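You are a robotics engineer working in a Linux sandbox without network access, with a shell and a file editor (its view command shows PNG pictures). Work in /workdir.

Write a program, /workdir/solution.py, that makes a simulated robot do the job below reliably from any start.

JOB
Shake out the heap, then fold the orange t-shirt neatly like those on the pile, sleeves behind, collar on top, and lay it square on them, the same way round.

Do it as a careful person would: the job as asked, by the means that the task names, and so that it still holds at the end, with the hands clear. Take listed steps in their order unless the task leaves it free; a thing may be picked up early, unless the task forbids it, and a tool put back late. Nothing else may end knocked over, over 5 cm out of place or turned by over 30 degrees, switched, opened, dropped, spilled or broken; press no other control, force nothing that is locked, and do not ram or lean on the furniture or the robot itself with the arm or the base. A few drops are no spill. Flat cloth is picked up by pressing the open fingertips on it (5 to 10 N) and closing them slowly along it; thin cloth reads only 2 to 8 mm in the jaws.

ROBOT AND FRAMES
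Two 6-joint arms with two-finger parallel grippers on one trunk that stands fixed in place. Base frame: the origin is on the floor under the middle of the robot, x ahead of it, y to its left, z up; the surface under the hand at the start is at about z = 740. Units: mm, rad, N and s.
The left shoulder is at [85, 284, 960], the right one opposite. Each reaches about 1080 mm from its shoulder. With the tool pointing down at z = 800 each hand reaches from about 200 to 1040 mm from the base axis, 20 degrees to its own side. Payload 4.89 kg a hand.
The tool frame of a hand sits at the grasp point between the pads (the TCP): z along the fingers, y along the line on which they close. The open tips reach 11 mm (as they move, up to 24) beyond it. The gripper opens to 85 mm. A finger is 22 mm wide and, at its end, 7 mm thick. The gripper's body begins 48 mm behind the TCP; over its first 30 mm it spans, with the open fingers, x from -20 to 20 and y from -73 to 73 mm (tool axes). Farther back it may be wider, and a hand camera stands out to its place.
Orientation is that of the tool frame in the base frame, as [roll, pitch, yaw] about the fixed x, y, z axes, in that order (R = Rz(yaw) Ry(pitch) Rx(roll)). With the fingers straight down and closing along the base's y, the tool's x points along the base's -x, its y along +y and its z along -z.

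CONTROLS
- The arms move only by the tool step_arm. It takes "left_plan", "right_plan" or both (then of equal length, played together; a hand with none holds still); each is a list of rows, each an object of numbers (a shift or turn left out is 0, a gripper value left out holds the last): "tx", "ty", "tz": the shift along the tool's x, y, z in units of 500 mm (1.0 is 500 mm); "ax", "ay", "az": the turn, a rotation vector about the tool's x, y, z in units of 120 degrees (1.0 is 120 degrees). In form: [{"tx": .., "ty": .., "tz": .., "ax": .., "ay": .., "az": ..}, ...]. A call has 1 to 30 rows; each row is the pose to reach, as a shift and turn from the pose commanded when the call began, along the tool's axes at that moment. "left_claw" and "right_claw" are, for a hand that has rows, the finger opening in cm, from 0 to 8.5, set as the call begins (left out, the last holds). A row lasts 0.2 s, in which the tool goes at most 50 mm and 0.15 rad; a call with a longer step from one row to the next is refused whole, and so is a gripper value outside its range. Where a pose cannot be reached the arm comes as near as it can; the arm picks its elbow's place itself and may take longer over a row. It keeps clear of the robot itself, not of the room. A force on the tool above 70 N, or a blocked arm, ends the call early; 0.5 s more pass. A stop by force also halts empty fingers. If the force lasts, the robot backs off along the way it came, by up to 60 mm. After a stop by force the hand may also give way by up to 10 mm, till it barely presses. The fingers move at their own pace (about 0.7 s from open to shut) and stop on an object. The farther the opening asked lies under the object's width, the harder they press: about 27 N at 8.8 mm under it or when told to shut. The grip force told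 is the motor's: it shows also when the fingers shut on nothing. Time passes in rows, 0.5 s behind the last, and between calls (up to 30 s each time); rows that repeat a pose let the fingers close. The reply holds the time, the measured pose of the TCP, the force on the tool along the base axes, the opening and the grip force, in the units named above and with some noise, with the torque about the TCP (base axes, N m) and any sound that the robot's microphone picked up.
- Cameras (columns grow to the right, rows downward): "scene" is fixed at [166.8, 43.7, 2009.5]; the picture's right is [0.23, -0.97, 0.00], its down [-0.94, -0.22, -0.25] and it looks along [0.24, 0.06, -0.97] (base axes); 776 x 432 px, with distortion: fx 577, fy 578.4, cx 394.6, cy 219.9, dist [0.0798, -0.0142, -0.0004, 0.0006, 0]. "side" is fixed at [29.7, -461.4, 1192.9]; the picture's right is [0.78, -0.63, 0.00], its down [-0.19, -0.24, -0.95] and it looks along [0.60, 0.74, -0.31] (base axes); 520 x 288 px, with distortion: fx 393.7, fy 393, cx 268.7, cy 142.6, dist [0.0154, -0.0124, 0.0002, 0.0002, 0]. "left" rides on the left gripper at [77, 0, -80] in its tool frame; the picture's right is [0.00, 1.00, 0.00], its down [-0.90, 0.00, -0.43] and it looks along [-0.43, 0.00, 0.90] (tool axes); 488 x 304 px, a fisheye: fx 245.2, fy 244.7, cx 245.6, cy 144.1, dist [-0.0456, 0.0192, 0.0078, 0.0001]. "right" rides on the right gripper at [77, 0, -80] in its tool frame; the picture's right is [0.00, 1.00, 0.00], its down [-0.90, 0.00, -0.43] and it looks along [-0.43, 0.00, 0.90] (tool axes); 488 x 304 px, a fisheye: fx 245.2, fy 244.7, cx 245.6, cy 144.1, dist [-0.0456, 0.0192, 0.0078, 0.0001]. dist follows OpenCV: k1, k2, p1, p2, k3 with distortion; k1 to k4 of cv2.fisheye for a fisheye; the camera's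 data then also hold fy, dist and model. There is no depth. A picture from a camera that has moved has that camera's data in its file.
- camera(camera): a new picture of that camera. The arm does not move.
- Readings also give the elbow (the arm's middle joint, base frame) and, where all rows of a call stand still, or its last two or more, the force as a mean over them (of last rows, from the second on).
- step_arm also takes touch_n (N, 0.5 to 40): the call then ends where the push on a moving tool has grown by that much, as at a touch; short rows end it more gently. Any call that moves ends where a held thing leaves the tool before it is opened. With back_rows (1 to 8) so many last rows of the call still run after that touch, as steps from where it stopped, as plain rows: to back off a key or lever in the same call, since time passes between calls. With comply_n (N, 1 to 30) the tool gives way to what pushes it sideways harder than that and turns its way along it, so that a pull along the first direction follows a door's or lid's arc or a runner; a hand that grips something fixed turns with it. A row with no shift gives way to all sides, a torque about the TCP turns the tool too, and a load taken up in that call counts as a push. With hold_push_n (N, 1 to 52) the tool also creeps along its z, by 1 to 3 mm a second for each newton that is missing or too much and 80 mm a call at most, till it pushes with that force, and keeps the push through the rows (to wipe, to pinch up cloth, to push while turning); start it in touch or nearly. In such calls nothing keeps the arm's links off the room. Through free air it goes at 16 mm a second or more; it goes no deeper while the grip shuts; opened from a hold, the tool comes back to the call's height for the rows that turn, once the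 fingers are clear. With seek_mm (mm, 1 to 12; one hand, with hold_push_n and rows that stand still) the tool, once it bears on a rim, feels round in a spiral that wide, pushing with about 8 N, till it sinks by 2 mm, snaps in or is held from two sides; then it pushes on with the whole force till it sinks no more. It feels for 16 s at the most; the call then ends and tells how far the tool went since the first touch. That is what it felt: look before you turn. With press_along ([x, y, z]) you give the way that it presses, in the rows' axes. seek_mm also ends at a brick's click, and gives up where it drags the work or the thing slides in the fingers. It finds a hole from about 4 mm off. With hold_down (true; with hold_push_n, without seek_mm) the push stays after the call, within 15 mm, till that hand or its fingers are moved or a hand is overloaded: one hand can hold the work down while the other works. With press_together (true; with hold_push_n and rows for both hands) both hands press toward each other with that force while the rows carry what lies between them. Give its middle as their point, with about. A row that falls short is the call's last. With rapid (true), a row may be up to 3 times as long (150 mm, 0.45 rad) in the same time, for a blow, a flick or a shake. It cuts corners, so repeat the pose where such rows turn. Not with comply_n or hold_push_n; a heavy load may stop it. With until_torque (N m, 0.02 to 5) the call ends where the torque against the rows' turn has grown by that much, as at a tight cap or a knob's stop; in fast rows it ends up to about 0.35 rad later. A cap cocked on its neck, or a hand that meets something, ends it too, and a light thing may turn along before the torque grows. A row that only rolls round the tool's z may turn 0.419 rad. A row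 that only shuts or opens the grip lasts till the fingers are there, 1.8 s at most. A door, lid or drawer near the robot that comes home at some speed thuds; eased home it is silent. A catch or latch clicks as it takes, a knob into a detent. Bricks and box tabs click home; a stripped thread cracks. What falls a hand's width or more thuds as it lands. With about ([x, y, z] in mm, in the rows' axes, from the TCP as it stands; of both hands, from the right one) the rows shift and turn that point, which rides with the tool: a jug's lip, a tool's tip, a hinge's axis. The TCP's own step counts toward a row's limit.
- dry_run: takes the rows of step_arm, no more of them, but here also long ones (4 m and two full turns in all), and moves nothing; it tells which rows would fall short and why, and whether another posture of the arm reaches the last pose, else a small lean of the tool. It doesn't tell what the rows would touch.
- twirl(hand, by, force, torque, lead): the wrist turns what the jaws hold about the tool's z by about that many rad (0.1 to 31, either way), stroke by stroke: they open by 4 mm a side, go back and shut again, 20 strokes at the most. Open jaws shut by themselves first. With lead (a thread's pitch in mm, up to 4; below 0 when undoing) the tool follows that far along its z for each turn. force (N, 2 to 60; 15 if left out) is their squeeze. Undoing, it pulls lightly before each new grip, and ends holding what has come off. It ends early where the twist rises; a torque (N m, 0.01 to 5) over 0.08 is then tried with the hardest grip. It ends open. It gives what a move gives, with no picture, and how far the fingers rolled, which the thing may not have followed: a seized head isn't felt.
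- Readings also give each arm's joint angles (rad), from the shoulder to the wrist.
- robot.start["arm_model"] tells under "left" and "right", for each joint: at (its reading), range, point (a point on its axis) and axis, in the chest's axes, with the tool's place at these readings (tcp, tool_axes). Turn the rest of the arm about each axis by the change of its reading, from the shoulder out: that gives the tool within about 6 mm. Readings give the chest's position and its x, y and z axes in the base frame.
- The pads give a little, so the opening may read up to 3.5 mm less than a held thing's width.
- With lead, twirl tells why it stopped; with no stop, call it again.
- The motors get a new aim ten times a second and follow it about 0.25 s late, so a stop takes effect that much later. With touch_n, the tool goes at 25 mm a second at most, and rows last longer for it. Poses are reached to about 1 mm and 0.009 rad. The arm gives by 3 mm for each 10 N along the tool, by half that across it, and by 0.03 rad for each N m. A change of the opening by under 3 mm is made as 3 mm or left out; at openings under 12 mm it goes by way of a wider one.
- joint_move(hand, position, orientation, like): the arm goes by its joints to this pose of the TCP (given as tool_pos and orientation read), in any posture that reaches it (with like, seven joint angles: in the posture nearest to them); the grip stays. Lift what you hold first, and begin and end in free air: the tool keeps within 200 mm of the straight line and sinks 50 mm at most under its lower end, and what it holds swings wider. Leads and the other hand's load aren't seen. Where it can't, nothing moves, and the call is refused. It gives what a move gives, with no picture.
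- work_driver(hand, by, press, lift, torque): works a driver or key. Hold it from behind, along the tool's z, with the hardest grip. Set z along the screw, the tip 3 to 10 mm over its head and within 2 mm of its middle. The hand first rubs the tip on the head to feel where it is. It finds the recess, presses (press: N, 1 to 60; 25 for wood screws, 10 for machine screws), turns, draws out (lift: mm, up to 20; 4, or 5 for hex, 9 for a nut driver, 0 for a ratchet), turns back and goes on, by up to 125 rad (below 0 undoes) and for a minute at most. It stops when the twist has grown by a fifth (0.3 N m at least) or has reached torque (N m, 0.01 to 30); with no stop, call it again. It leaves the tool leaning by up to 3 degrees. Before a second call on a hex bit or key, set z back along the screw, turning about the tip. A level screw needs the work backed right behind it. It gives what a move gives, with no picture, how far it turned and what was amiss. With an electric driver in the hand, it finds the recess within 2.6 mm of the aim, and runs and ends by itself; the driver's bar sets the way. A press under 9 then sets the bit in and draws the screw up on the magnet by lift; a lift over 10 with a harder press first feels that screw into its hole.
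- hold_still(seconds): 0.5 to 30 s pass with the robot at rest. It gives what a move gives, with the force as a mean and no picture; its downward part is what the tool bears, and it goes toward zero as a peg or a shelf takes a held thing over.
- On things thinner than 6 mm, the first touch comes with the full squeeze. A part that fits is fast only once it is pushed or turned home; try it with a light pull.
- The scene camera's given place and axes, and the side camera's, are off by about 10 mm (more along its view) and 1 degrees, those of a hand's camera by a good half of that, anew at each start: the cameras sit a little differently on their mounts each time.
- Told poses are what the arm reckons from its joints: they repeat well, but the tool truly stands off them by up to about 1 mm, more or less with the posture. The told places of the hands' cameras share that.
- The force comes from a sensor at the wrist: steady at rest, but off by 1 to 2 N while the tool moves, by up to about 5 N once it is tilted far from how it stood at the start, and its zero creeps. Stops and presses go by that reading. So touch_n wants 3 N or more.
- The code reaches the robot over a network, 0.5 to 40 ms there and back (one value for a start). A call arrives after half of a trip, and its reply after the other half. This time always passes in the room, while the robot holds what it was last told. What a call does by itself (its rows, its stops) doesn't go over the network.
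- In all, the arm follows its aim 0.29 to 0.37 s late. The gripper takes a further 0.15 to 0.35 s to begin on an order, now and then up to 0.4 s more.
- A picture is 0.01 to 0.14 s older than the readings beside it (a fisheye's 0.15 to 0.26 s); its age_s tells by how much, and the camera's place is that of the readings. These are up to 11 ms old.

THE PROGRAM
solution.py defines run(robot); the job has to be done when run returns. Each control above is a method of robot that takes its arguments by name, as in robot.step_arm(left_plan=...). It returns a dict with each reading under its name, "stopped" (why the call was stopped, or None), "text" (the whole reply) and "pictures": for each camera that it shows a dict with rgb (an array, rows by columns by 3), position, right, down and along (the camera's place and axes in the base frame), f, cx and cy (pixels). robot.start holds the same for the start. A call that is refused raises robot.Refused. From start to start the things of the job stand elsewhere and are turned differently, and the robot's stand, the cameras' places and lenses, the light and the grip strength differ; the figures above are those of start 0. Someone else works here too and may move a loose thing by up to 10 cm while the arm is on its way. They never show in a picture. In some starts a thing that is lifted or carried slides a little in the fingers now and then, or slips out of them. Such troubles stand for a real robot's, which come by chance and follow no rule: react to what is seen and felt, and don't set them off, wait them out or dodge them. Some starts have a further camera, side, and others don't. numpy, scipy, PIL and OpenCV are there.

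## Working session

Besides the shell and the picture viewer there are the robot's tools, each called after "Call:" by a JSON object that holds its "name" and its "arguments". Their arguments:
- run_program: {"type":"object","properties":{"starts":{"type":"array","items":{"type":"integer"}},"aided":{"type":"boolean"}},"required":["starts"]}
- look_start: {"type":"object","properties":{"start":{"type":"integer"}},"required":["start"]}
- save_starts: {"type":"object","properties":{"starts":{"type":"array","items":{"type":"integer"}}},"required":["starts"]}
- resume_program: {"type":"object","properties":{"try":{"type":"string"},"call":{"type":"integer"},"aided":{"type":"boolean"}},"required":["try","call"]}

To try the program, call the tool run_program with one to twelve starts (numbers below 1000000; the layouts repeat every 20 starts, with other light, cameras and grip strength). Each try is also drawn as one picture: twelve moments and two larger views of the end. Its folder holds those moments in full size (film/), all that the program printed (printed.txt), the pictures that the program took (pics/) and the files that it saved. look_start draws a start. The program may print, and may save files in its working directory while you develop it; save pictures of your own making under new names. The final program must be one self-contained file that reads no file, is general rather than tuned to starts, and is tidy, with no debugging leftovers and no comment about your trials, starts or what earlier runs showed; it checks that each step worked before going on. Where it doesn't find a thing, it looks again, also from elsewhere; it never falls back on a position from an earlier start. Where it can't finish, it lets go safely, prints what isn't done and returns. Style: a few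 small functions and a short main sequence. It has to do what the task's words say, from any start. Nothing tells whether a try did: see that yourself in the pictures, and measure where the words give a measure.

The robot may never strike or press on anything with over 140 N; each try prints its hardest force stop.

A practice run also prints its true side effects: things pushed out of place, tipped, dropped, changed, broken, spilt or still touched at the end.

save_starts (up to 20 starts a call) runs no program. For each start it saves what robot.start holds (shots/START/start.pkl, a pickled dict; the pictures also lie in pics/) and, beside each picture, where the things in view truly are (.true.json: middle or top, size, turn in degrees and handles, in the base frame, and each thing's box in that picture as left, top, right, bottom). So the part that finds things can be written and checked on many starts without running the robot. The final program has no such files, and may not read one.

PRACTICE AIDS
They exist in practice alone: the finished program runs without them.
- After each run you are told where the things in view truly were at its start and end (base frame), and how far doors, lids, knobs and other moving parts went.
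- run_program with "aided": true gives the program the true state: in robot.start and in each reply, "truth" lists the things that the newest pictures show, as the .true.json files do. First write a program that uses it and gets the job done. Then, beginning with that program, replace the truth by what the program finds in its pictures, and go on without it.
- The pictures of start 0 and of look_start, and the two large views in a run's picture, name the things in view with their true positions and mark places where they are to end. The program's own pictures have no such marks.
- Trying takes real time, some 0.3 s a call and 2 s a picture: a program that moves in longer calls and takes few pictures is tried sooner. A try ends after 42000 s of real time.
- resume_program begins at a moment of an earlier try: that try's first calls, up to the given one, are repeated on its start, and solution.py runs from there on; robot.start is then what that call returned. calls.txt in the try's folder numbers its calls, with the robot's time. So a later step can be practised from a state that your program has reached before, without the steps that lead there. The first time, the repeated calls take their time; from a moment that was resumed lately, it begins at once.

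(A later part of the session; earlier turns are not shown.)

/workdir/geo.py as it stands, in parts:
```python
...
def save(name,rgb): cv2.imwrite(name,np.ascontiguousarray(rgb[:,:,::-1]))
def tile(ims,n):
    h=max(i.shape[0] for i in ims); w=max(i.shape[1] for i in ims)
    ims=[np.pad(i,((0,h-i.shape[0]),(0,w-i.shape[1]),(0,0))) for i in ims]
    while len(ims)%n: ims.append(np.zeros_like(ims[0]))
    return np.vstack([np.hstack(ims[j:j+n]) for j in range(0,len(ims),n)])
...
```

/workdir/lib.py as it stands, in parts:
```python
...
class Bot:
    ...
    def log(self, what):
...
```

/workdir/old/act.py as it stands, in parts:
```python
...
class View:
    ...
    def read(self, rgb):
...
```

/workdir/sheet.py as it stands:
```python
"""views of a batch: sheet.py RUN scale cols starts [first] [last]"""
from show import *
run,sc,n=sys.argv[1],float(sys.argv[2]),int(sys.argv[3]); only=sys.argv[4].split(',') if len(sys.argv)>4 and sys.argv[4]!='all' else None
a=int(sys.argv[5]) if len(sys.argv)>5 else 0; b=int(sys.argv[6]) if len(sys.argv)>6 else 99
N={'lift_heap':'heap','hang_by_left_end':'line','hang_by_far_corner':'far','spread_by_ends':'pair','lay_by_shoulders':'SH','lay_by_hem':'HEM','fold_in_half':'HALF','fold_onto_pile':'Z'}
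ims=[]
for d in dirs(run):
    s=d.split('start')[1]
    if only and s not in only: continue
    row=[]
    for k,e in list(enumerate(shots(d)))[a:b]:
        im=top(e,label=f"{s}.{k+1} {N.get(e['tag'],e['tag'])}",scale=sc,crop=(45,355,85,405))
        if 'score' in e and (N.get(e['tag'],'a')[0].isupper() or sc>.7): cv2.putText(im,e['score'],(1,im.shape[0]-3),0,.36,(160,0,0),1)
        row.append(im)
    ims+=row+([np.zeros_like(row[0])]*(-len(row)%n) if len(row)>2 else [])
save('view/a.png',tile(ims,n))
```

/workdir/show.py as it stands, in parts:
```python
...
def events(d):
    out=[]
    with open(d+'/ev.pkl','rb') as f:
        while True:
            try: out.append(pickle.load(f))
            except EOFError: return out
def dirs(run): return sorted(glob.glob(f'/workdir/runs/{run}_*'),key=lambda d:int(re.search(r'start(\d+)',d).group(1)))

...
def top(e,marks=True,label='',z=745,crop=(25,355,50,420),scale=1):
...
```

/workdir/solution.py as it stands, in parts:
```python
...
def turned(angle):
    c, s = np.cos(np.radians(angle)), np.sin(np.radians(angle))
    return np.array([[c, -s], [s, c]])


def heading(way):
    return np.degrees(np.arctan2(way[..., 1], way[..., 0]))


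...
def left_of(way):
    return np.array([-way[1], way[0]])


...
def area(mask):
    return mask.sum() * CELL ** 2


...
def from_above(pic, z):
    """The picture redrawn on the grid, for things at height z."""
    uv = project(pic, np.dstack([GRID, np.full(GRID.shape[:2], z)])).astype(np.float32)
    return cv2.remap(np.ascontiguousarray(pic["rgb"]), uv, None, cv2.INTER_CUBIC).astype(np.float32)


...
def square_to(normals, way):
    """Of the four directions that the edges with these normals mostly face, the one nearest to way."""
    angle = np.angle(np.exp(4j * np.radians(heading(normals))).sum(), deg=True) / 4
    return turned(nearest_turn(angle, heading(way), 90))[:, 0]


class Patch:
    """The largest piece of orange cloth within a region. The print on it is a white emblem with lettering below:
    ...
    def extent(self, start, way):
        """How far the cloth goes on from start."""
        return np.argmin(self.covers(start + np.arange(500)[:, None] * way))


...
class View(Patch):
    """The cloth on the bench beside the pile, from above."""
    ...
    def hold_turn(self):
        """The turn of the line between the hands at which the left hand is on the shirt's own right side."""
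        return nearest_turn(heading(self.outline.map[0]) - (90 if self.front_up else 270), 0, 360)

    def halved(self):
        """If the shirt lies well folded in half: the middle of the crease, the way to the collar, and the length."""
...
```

View /workdir/view/l.png

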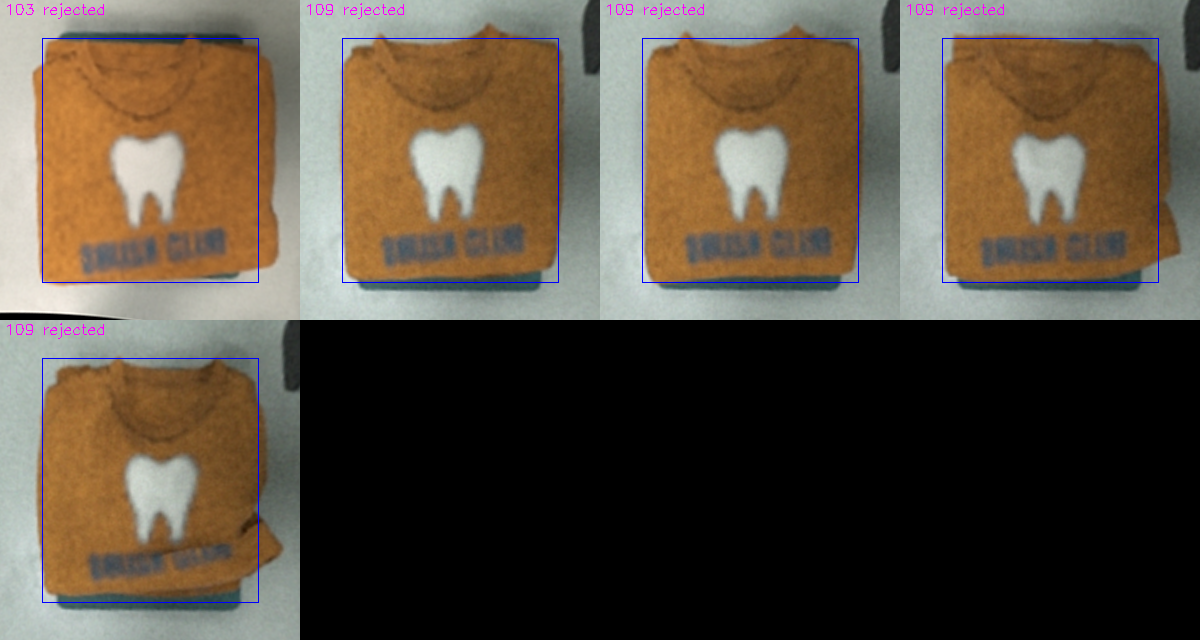

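```bash
cd /workdir && python - <<'E'
from show import *
import os
R=[]
for run in ('026','027','028'):
  for d in dirs(run):
    L=open(d+'/log.txt').read().split('VIEW ')[1:]
    for blk in L:
        head=blk.split('\n')[0]
        if 'lay_by' not in head: continue
        m=[l for l in blk.split('\n') if "hold_push_n" in l]
        sb=re.findall(r'SETBACK (.*)',blk)
        if m:
            l,r=[np.array(eval(x)) for x in re.findall(r'\| [lr] (\[[^\]]*\])',m[0])]
            st=re.findall(r'stretched (\d+) (\d+)',blk)
            R.append((round(np.linalg.norm((l-r)[:2])),int(l[3]),head.split()[2][7:10],run+'_'+d.split('start')[1],l[:2].tolist(),r[:2].tolist(),st[:1],sb[0][:30] if sb else ''))
        else:
            sh=re.findall(r'SHORT (\[\[.*?\]\])',blk); ls=[l for l in blk.split('\n') if l.startswith('[')]
            print('no pinch',run,d.split('start')[1],head.split()[2],sb[:1],sh[:1],[re.findall(r'\| l (\[[^\]]*\])',x) for x in ls[2:3]])
R.sort()
for r in R:
    if r[0]<205 or r[-1] or (r[0]<225 and abs(r[1])>70): print(r)
print(len(R))
E
sed -n 1,200p kin.py | grep -n "def \|radius\|caps" | head -20
```

```text
no pinch 027 23 lay_by_shoulders ['an arm stopped short'] ['[[576.0, 389.0, 812.0, 85.0, 0.0, 0.0]]'] [['[397, 393, 812, 85, 0, 0]']]
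no pinch 027 23 lay_by_shoulders ['an arm stopped short'] ['[[571.0, 391.0, 812.0, 86.0, 0.0, 0.0]]'] [['[394, 392, 812, 86, 0, 0]']]
no pinch 028 37 lay_by_hem ['an arm stopped short'] ['[[551.0, 35.0, 812.0, 92.0, 0.0, 0.0]]'] [['[371, 2, 811, 92, 0, 0]']]
no pinch 028 37 lay_by_shoulders ['the cloth is out of reach there'] [] [['[480, 360, 1200, 0, 0, 0]']]
no pinch 028 37 lay_by_hem ['too little of the edge shows'] [] [['[481, 360, 1200, 0, 0, 0]']]
no pinch 028 37 lay_by_shoulders ['the cloth is out of reach there'] [] [['[481, 359, 1201, 0, 0, 0]']]
no pinch 028 37 lay_by_hem ['an arm stopped short'] ['[[549.0, 35.0, 812.0, 92.0, 0.0, 0.0]]'] [['[371, 0, 813, 92, 0, 0]']]
(162, -4, 'sho', '026_18', [774, 152], [768, -10], [('156', '167')], '')
(164, 3, 'sho', '027_25', [740, 218], [744, 54], [('164', '224')], '')
(181, 4, 'sho', '026_5', [734, 212], [750, 32], [('178', '190')], '')
(182, 2, 'sho', '027_24', [744, 204], [750, 22], [('182', '214')], '')
(183, -40, 'sho', '027_20', [551, -9], [429, -146], [('180', '191')], '')
(184, -1, 'sho', '026_0', [748, 156], [755, -28], [('181', '202')], '')
(184, -1, 'sho', '028_34', [759, 192], [758, 8], [('178', '199')], '')
(186, 0, 'sho', '026_0', [747, 170], [752, -16], [('182', '240')], '')
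(190, -1, 'sho', '028_40', [752, 192], [752, 2], [('189', '214')], '')
(193, 1, 'hem', '026_6', [317, 193], [323, 0], [('192', '208')], '')
(194, -54, 'sho', '028_35', [522, -53], [369, -172], [('193', '244')], '')
(195, 0, 'sho', '026_1', [738, 227], [737, 32], [('194', '252')], '')
(198, -3, 'sho', '028_34', [758, 182], [749, -16], [('198', '210')], '')
(199, -1, 'sho', '027_28', [748, 174], [748, -25], [('198', '207')], '')
(199, 1, 'sho', '028_42', [750, 204], [750, 5], [('199', '214')], '')
(199, 92, 'sho', '026_13', [397, -27], [596, -18], [('196', '234')], '')
(200, 5, 'sho', '028_40', [736, 241], [754, 42], [('197', '242')], '')
(203, -5, 'sho', '026_6', [765, 173], [749, -29], [('203', '212')], '')
(203, -2, 'sho', '028_38', [750, 189], [748, -14], [('200', '230')], '')
(204, -46, 'sho', '027_23', [621, 1], [476, -142], [('199', '208')], '')
(204, -43, 'sho', '028_33', [628, 12], [493, -141], [('200', '212')], '')
(208, -1, 'sho', '026_1', [742, 226], [731, 18], [], 'the fingers caught too little ')
(212, 87, 'hem', '028_34', [371, 9], [583, 2], [('217', '228')], '')
(216, 90, 'sho', '028_35', [375, -38], [591, -40], [('215', '223')], '')
(219, 85, 'hem', '028_37', [341, 10], [560, -3], [('216', '232')], '')
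(232, -3, 'hem', '026_18', [350, 248], [335, 16], [], 'the fingers caught too little ')
(252, 85, 'hem', '027_23', [308, -6], [560, -15], [], 'the fingers caught too little ')
(257, 86, 'hem', '027_23', [309, -9], [566, -10], [], 'the fingers caught too little ')
(265, 85, 'hem', '027_23', [305, -3], [570, -12], [], 'the fingers caught too little ')
137
7:def fk(hand,q):
15:def ik(hand,p,R,q0=None):
17:    def f(q):
20:def capsules(hand,q):
30:def pts(c,n=12): return c[0]+np.linspace(0,1,n)[:,None]*(c[1]-c[0])
31:def clear(hand,q):
33:    for k,c in capsules(hand,q).items():
39:def mutual(ql,qr):
41:    for k,a in capsules('left',ql).items():
42:        for l,b in capsules('right',qr).items():
46:def solve(hand,p,R,n=4):
51:def check(left=None,right=None):
59:def ck(l=None,r=None,label=''):
```

```bash
cd /workdir && python sheet.py 031 0.6 9 111 16 61 && cp view/a.png view/b.png && cat > t_half.py <<'E'
from show import *
S={}; exec(open('solution.py').read(),S); globals().update({k:v for k,v in S.items() if not k.startswith('__')})
class P(Pile):
    def __init__(s): s.centre=np.array([470,-333.]); s.axes=np.eye(2); s.size=np.array([330,215])
ims=[]
for d in dirs(sys.argv[1]):
    ev=[e for e in events(d) if 'pics' in e]
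    for k,e in enumerate(ev[:-1]):
        if e['tag']!='fold_in_half': continue
        n=ev[k+1]; v=View(n['pics'],P()); s=d.split('start')[1]; txt='no emblem'
        if v.emblem is not None:
            up = square_to(v.outward[v.edge[:, 0] < v.emblem[0] - 70], np.array([1, 0]))
            spots = [v.emblem + u * left_of(up) for u in (100, 0, -100)]
            below, above = ([int(v.extent(spot, way)) for spot in spots] for way in (-up, up))
            txt=f"{heading(up):.0f} {below} {above} {[int(v.extent(v.emblem - 70 * up, q * left_of(up))) for q in (1, -1)]}"
        print(s,k+1,e['score'],'->',n['tag'][:9],txt)
        if n['tag']!='fold_onto_pile' or len(sys.argv)>2 and s in sys.argv[2].split(','):
            ims+=[top(e,label=f"{s}.{k+1}",scale=.75,crop=(45,355,85,405)),top(n,label=n['tag'],scale=.75,crop=(45,355,85,405))]
save('view/a.png',tile(ims,6))
E
python t_half.py 031 101,110,109
```

```text
100 13 c83 s73 l0 d78 h92 -> fold_onto 1 [105, 110, 107] [122, 137, 126] [164, 169]
101 23 c86 s85 l17 d80 h87 -> fold_onto -1 [111, 108, 111] [136, 139, 140] [179, 170]
102 19 c93 s86 l2 d91 h94 -> fold_onto -1 [103, 104, 103] [144, 149, 146] [176, 183]
103 10 c81 s87 l18 d74 h95 -> fold_onto -1 [109, 111, 110] [132, 128, 123] [216, 171]
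103 17 c94 s92 l33 d93 h95 -> hang_by_f 1 [90, 71, 93] [169, 172, 168] [1, 19]
103 28 c76 s68 l36 d62 h73 -> hang_by_f 1 [91, 71, 88] [168, 175, 177] [1, 14]
103 33 c92 s82 l20 d81 h79 -> fold_onto -0 [109, 109, 108] [120, 128, 121] [181, 182]
104 12 c87 s63 l0 d92 h96 -> fold_onto 0 [118, 114, 114] [117, 125, 117] [206, 179]
105 8 c79 s65 l0 d83 h95 -> fold_onto -1 [110, 110, 108] [135, 137, 129] [166, 179]
106 20 c85 s90 l7 d90 h93 -> fold_onto 1 [102, 104, 103] [141, 149, 146] [167, 172]
107 8 c94 s89 l5 d84 h88 -> fold_onto -0 [104, 107, 105] [135, 132, 130] [173, 181]
108 23 c82 s69 l6 d65 h74 -> hang_by_f -0 [116, 111, 115] [121, 124, 116] [166, 144]
108 28 c67 s79 l23 d65 h82 -> hang_by_f 2 [83, 59, 90] [174, 171, 161] [0, 0]
108 41 c84 s94 l10 d68 h76 -> fold_onto 0 [106, 107, 104] [123, 132, 135] [171, 178]
109 6 c90 s95 l16 d86 h90 -> fold_onto -1 [107, 108, 105] [128, 133, 127] [179, 175]
109 13 c90 s91 l26 d89 h87 -> fold_onto -1 [107, 106, 102] [130, 133, 137] [167, 180]
109 21 c88 s80 l14 d74 h79 -> hang_by_f 1 [107, 107, 107] [138, 134, 120] [181, 146]
109 28 c80 s94 l14 d88 h87 -> fold_onto 0 [104, 109, 108] [141, 144, 139] [215, 173]
109 45 c91 s80 l1 d87 h92 -> fold_onto -0 [109, 109, 107] [126, 134, 122] [169, 182]
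109 56 c91 s94 l26 d90 h93 -> fold_onto 1 [104, 105, 104] [127, 132, 133] [173, 180]
110 9 c90 s67 l0 d71 h80 -> lay_by_sh -2 [114, 113, 100] [115, 130, 123] [156, 181]
110 52 c77 s68 l0 d90 h76 -> fold_onto 1 [101, 97, 104] [150, 150, 143] [186, 185]
111 39 c93 s92 l26 d90 h87 -> hang_by_f -2 [98, 68, 98] [142, 147, 145] [0, 0]
111 67 c71 s61 l0 d70 h94 -> fold_onto 0 [108, 109, 109] [129, 134, 132] [169, 182]
```

View /workdir/view/b.png

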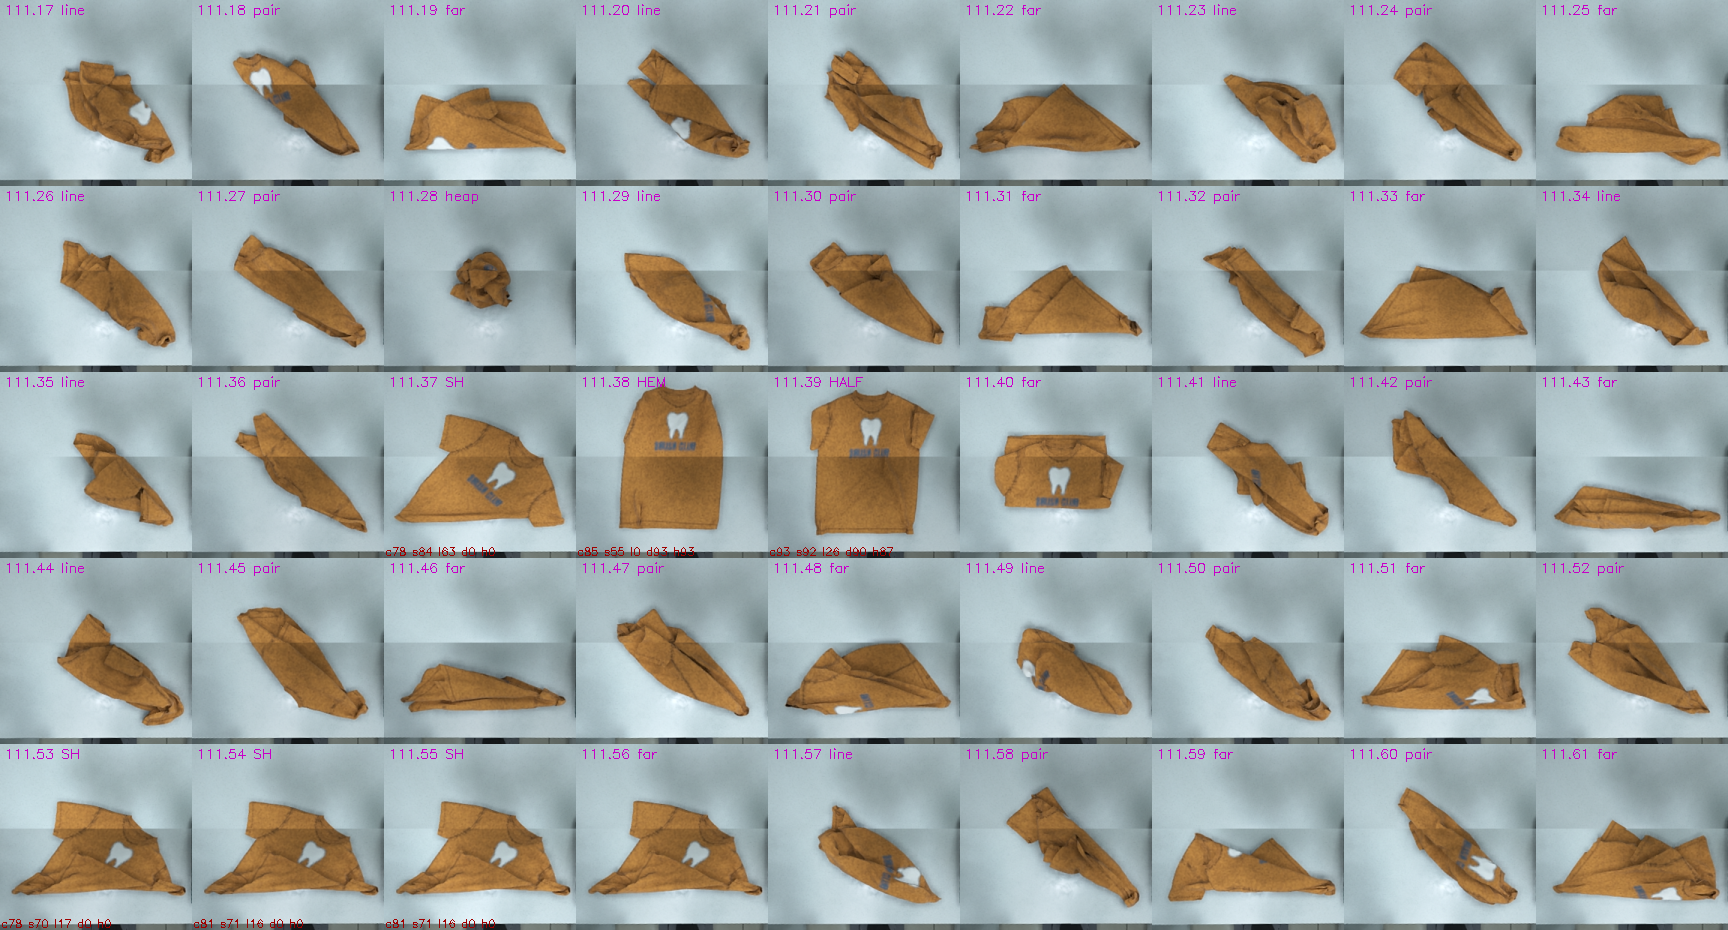

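View /workdir/view/a.png

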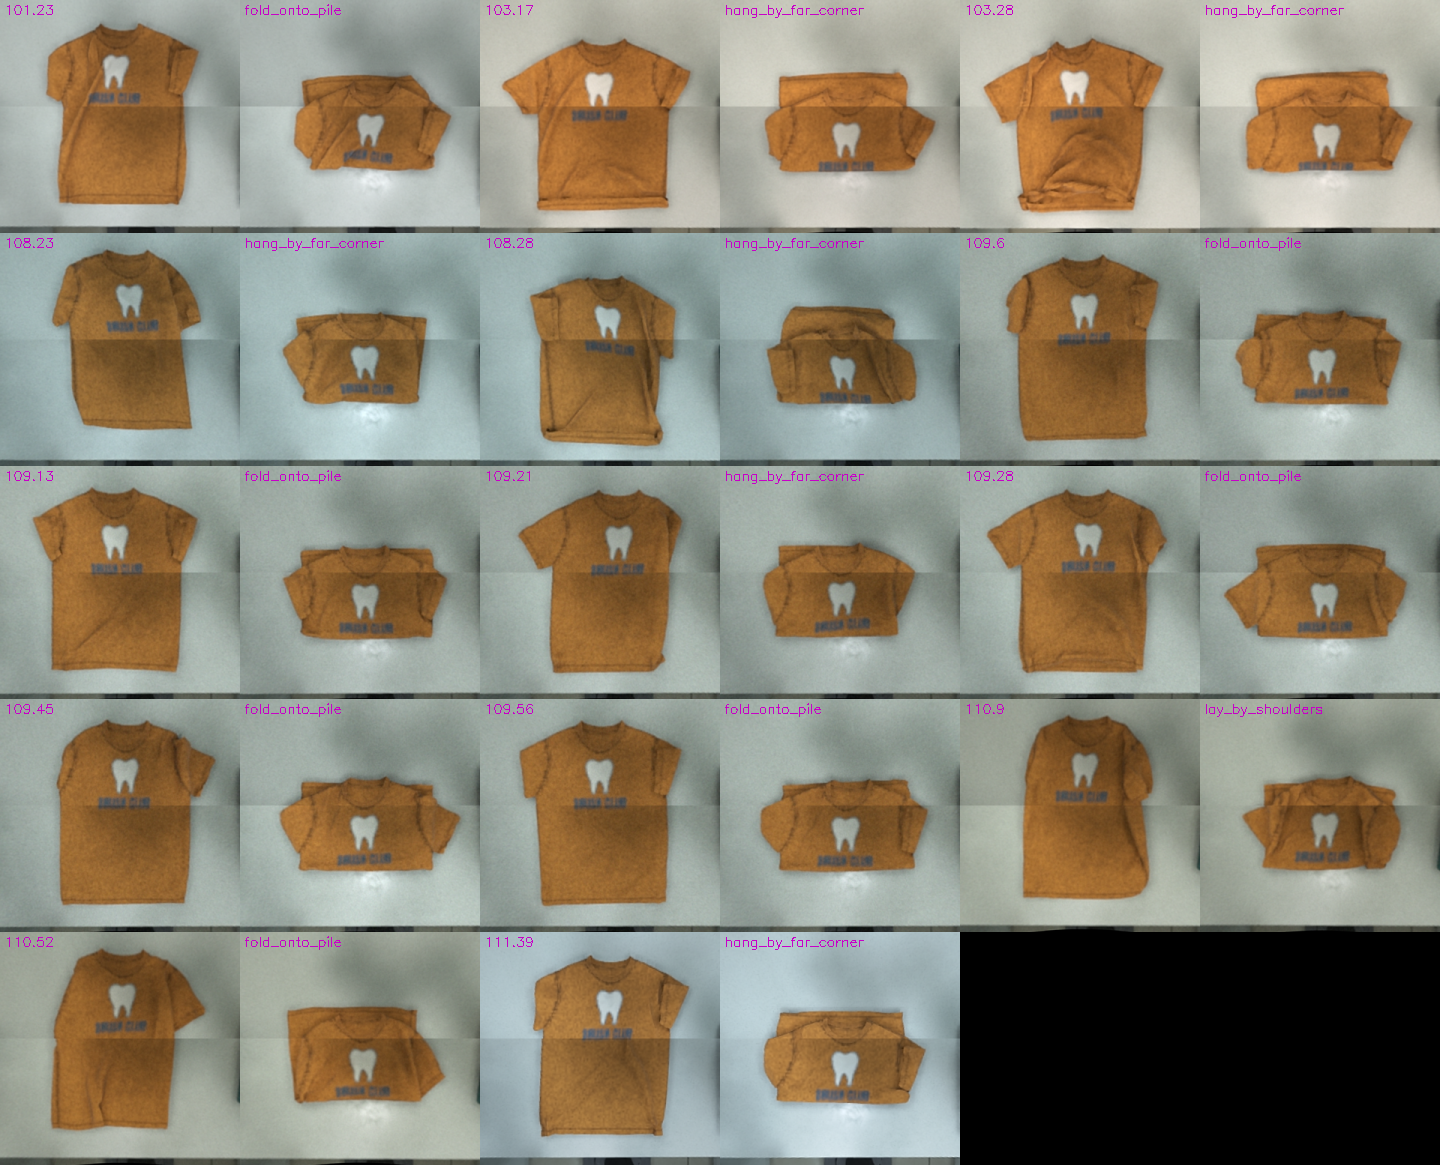

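```bash
cd /workdir
cat > t_half2.py <<'E'
from show import *
import os
S={}; exec(open('solution.py').read(),S); globals().update({k:v for k,v in S.items() if not k.startswith('__')})
class P(Pile):
    def __init__(s): s.centre=np.array([470,-333.]); s.axes=np.eye(2); s.size=np.array([330,215])
R=[]
for run in sys.argv[1:]:
  for d in dirs(run):
    if not os.path.exists(d+'/ev.pkl'): continue
    ev=[e for e in events(d) if 'pics' in e]
    for k,e in enumerate(ev[:-1]):
        if e['tag']!='fold_in_half': continue
        n=ev[k+1]; v0=View(e['pics'],P()); v=View(n['pics'],P()); s=d.split('start')[1]
        if v.emblem is None: continue
        u0=turned(v0.hold_turn())[:,0]
        up = square_to(v.outward[v.edge[:, 0] < v.emblem[0] - 70], np.array([1, 0]))
        spots = [v.emblem + u * left_of(up) for u in (100, 0, -100)]
        below, above = ([int(v.extent(spot, way)) for spot in spots] for way in (-up, up))
        w0=[int(v0.extent(v0.emblem-105*u0+q*100*left_of(u0),q*left_of(u0)))+100 for q in (1,-1)]
        w1=[int(v.extent(v.emblem-70*up+q*100*left_of(up),q*left_of(up)))+100 for q in (1,-1)]
        R.append((int(v0.extent(v0.emblem,-u0)),int(v0.extent(v0.emblem,u0)),round((below[0]+below[2])/2),above,w0,w1,ev[k-1]['tag'][7:10],s,n['tag'][:4]))
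for r in sorted(R): print(*r)
E
python t_half2.py 027 028 031
```

```text
328 107 86 [174, 171, 161] [173, 143] [175, 190] sho 108 hang
328 113 92 [169, 172, 168] [164, 183] [176, 183] hem 103 hang
335 99 90 [168, 175, 177] [162, 178] [212, 175] hem 103 hang
342 120 102 [130, 139, 139] [159, 166] [166, 173] hem 27 fold
342 123 102 [141, 149, 146] [161, 182] [167, 172] hem 106 fold
342 125 106 [122, 137, 126] [162, 153] [164, 169] sho 100 fold
343 112 102 [150, 150, 143] [177, 142] [186, 185] sho 110 fold
343 126 108 [129, 134, 132] [167, 150] [169, 182] sho 111 fold
344 113 98 [142, 147, 145] [178, 161] [177, 174] hem 111 hang
344 123 104 [130, 133, 137] [167, 176] [167, 180] hem 109 fold
344 130 100 [137, 138, 139] [167, 173] [171, 176] hem 24 fold
344 136 104 [131, 135, 133] [174, 179] [181, 182] hem 35 fold
345 122 102 [142, 140, 140] [178, 169] [174, 177] hem 42 fold
346 115 112 [122, 133, 133] [151, 174] [188, 183] sho 23 fold
346 128 103 [133, 135, 137] [164, 181] [168, 189] hem 40 fold
346 128 105 [123, 132, 135] [156, 179] [171, 178] sho 108 fold
346 131 103 [130, 136, 134] [161, 178] [171, 173] hem 26 fold
347 117 106 [133, 135, 134] [157, 166] [163, 177] sho 20 fold
347 126 104 [126, 134, 141] [167, 178] [175, 182] hem 41 fold
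347 126 104 [127, 132, 133] [168, 179] [173, 180] hem 109 fold
347 132 110 [117, 130, 122] [166, 157] [166, 211] hem 36 fold
348 113 116 [121, 124, 116] [154, 139] [166, 144] sho 108 hang
348 120 110 [132, 128, 123] [184, 161] [216, 171] hem 103 fold
348 125 102 [134, 137, 138] [177, 172] [180, 177] hem 43 fold
348 127 106 [128, 133, 127] [178, 161] [179, 175] hem 109 fold
348 127 108 [125, 139, 130] [163, 182] [171, 170] hem 35 fold
348 127 108 [126, 134, 122] [171, 174] [169, 182] hem 109 fold
348 131 112 [126, 136, 118] [167, 156] [167, 168] sho 34 fold
349 120 100 [138, 140, 142] [172, 173] [178, 179] hem 32 fold
349 122 110 [119, 127, 119] [169, 156] [172, 164] sho 28 fold
349 124 105 [124, 131, 128] [159, 171] [168, 171] hem 33 fold
349 126 107 [115, 130, 123] [159, 156] [156, 181] sho 110 lay_
349 130 103 [137, 138, 131] [174, 173] [176, 179] hem 22 fold
349 130 108 [120, 128, 121] [181, 170] [181, 182] hem 103 fold
350 111 106 [125, 130, 132] [156, 173] [168, 190] sho 21 fold
350 126 109 [135, 137, 129] [163, 168] [166, 179] sho 105 fold
350 127 104 [135, 132, 130] [175, 172] [173, 181] hem 107 fold
350 127 105 [124, 129, 130] [169, 180] [176, 184] hem 29 fold
351 116 103 [144, 149, 146] [171, 170] [176, 183] hem 102 fold
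351 116 107 [138, 134, 120] [176, 135] [181, 146] hem 109 hang
351 118 105 [137, 133, 135] [177, 170] [174, 184] hem 39 fold
351 120 116 [117, 125, 117] [168, 163] [206, 179] sho 104 fold
352 123 109 [126, 128, 126] [179, 172] [181, 180] hem 29 fold
353 114 105 [133, 139, 135] [139, 159] [163, 160] hem 24 fold
353 117 102 [146, 147, 138] [166, 163] [172, 176] sho 31 fold
354 117 112 [113, 133, 130] [147, 164] [162, 170] sho 39 lay_
355 113 101 [145, 146, 143] [164, 157] [179, 165] hem 25 fold
355 114 110 [132, 133, 126] [164, 158] [167, 171] sho 30 fold
358 109 106 [141, 144, 139] [175, 157] [215, 173] hem 109 fold
359 106 111 [136, 139, 140] [139, 182] [179, 170] hem 101 fold
363 108 114 [125, 130, 122] [172, 161] [194, 166] sho 38 fold
```

```bash
cd /workdir && cat > t_neat.py <<'E'
from show import *
import os
S={}; exec(open('solution.py').read(),S); globals().update({k:v for k,v in S.items() if not k.startswith('__')})
ims=[]
for run in sys.argv[1:]:
  for d in dirs(run):
    if not os.path.exists(d+'/ev.pkl'): continue
    for e in [e for e in events(d) if e['tag'] in('end','rejected')]:
        c,w,top_=e['pile']; A=turned(heading(w)); rgb=from_above(e['raw'][0],top_+20); p=Patch(rgb)
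        own=(p.edge-c)@A; n=p.outward@A; out=[];body=[]
        for way in ((1,0),(-1,0),(0,1),(0,-1)):
            r=own@way; m=np.median(r[n@way>0.7]); out.append(r.max()-m); body.append(m)
        size=np.array([body[0]+body[1],body[2]+body[3]]); em=(p.emblem-c)@A
        fill=area(p.mask)/np.prod(np.ptp(own,axis=0)); s=d.split('start')[1]
        print(f"{s:>3} {e['tag'][:3]} out {np.round(out).astype(int).tolist()} body {np.round(np.array(body)-[122,122,107.5,107.5]).astype(int).tolist()} size {size.round().astype(int).tolist()} fill {fill:.2f} emblem {em.round().astype(int).tolist()} off-mid {em[1]-(body[2]-body[3])/2:.0f} askew {heading(square_to(p.outward,w)@A):.1f}",e.get('size',np.zeros(2)).round().tolist())
E
python t_neat.py 027 028 031
```

```text
 20 end out [8, 4, 3, 6] body [0, -5, 1, -11] size [239, 205] fill 0.90 emblem [-11, 0] off-mid -6 askew -0.2 [0.0, 0.0]
 21 end out [13, 10, 2, 3] body [-10, -3, 7, -2] size [231, 219] fill 0.89 emblem [-10, 2] off-mid -3 askew 2.0 [0.0, 0.0]
 22 end out [6, 6, 2, 2] body [-4, -2, 3, 1] size [239, 218] fill 0.93 emblem [-16, 5] off-mid 4 askew -0.8 [0.0, 0.0]
 23 end out [6, 6, 6, 3] body [-6, -1, 3, 1] size [237, 219] fill 0.89 emblem [-12, 2] off-mid 1 askew 1.3 [0.0, 0.0]
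 24 end out [6, 1, 5, 9] body [-10, 5, -2, -7] size [239, 206] fill 0.90 emblem [-23, -7] off-mid -9 askew -2.1 [0.0, 0.0]
 25 end out [5, 9, 2, 12] body [-2, 2, -1, -15] size [244, 198] fill 0.88 emblem [-21, 0] off-mid -7 askew -3.3 [0.0, 0.0]
 26 end out [8, 7, 2, 6] body [-7, 1, 0, 0] size [238, 215] fill 0.88 emblem [-19, 3] off-mid 3 askew -0.9 [0.0, 0.0]
 27 end out [12, 6, 1, 5] body [3, -4, 3, -6] size [242, 212] fill 0.89 emblem [-5, 1] off-mid -3 askew -0.4 [0.0, 0.0]
 28 end out [10, 3, 2, 4] body [-8, 5, 2, -6] size [241, 211] fill 0.91 emblem [-13, 4] off-mid 0 askew 0.3 [0.0, 0.0]
 29 end out [14, 2, 2, 3] body [-1, -11, 5, 1] size [232, 222] fill 0.91 emblem [-6, 8] off-mid 6 askew -0.8 [0.0, 0.0]
 30 end out [6, 2, 3, 2] body [0, -8, 10, -2] size [236, 223] fill 0.94 emblem [-7, 5] off-mid -0 askew 0.0 [0.0, 0.0]
 31 end out [7, 9, 1, 8] body [-5, 0, -3, -12] size [239, 200] fill 0.87 emblem [-26, 0] off-mid -5 askew -2.0 [0.0, 0.0]
 32 end out [5, 4, 4, 8] body [-1, -6, 0, -3] size [237, 212] fill 0.90 emblem [-14, 2] off-mid 1 askew -1.3 [0.0, 0.0]
 33 end out [12, 3, 1, 3] body [-8, -2, 3, 0] size [235, 218] fill 0.91 emblem [-14, 5] off-mid 3 askew -1.2 [0.0, 0.0]
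 34 end out [8, 2, 2, 2] body [3, 4, 0, 4] size [251, 218] fill 0.91 emblem [-14, 3] off-mid 5 askew 0.2 [0.0, 0.0]
 35 end out [7, 6, 2, 5] body [6, -6, 7, 3] size [244, 225] fill 0.88 emblem [-8, 9] off-mid 7 askew 0.1 [0.0, 0.0]
 36 end out [9, 4, 2, 3] body [-9, 4, 6, -13] size [239, 208] fill 0.91 emblem [-20, -2] off-mid -12 askew -0.9 [0.0, 0.0]
 38 end out [5, 4, 4, 2] body [-5, 0, 6, 6] size [238, 227] fill 0.92 emblem [-10, 8] off-mid 8 askew 0.9 [0.0, 0.0]
 39 end out [8, 2, 4, 2] body [-1, -5, -1, 0] size [238, 214] fill 0.93 emblem [-9, 2] off-mid 3 askew -0.4 [0.0, 0.0]
 40 end out [7, 6, 11, 5] body [-1, -6, 5, -3] size [238, 218] fill 0.88 emblem [-14, -1] off-mid -5 askew -0.2 [0.0, 0.0]
 41 end out [11, 12, 3, 4] body [-4, -7, 2, 6] size [233, 224] fill 0.87 emblem [-10, 9] off-mid 11 askew 3.6 [0.0, 0.0]
 42 end out [5, 4, 2, 3] body [-4, 0, 7, -2] size [240, 220] fill 0.93 emblem [-16, 8] off-mid 4 askew -1.9 [0.0, 0.0]
 43 end out [6, 3, 5, 3] body [-1, -5, -3, -8] size [238, 204] fill 0.92 emblem [-15, 1] off-mid -1 askew -0.3 [0.0, 0.0]
100 end out [8, 1, 2, 4] body [0, -1, -2, 9] size [244, 222] fill 0.91 emblem [-12, -4] off-mid 1 askew -0.3 [229.0, 205.0]
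101 end out [6, 7, 3, 4] body [-1, 1, 3, 1] size [244, 219] fill 0.87 emblem [-29, -10] off-mid -10 askew -0.5 [229.0, 203.0]
102 end out [4, 3, 5, 6] body [-1, 3, -1, -12] size [245, 202] fill 0.89 emblem [-24, -3] off-mid -8 askew -0.2 [228.0, 204.0]
103 rej out [7, 7, 7, 6] body [-3, -6, 5, 13] size [235, 233] fill 0.89 emblem [-9, 5] off-mid 9 askew 2.9 [230.0, 205.0]
103 end out [11, 5, 2, 5] body [-6, -1, 8, 3] size [237, 226] fill 0.90 emblem [-14, 4] off-mid 1 askew 0.5 [230.0, 205.0]
104 end out [13, 4, 2, 7] body [-6, 0, 2, 6] size [239, 223] fill 0.89 emblem [-7, 2] off-mid 4 askew 1.4 [231.0, 207.0]
105 end out [5, 7, 3, 5] body [0, -4, -3, 1] size [240, 213] fill 0.87 emblem [-23, -6] off-mid -5 askew -2.3 [229.0, 206.0]
106 end out [7, 6, 3, 3] body [-3, 1, 1, 4] size [241, 220] fill 0.90 emblem [-17, 0] off-mid 2 askew 3.1 [227.0, 203.0]
107 end out [8, 2, 2, 7] body [-4, -4, -4, -4] size [237, 207] fill 0.91 emblem [-12, -3] off-mid -3 askew -2.4 [229.0, 205.0]
108 end out [5, 4, 2, 3] body [-10, 2, 1, -1] size [236, 216] fill 0.93 emblem [-19, -10] off-mid -11 askew 0.6 [227.0, 202.0]
109 rej out [15, 4, 2, 2] body [1, -9, 3, 1] size [236, 218] fill 0.90 emblem [-2, 6] off-mid 5 askew 1.1 [228.0, 204.0]
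109 rej out [15, 7, 1, 1] body [2, -11, 0, 0] size [235, 215] fill 0.90 emblem [-1, 1] off-mid 2 askew 0.7 [228.0, 204.0]
109 rej out [5, 5, 2, 12] body [2, -8, 0, 7] size [238, 222] fill 0.89 emblem [-7, 5] off-mid 8 askew 2.3 [227.0, 205.0]
109 rej out [8, 3, 4, 18] body [-6, -12, 4, 3] size [226, 222] fill 0.86 emblem [-8, -7] off-mid -8 askew 2.3 [229.0, 204.0]
109 end out [12, 2, 5, 4] body [-6, -5, 1, 3] size [234, 219] fill 0.90 emblem [-11, 1] off-mid 3 askew -0.7 [228.0, 205.0]
110 end out [4, 8, 2, 3] body [5, -11, 11, 7] size [238, 233] fill 0.91 emblem [-19, 4] off-mid 2 askew 2.8 [230.0, 205.0]
111 end out [12, 5, 3, 1] body [-5, 1, 2, -8] size [239, 210] fill 0.91 emblem [-15, 7] off-mid 2 askew 1.6 [229.0, 204.0]
```

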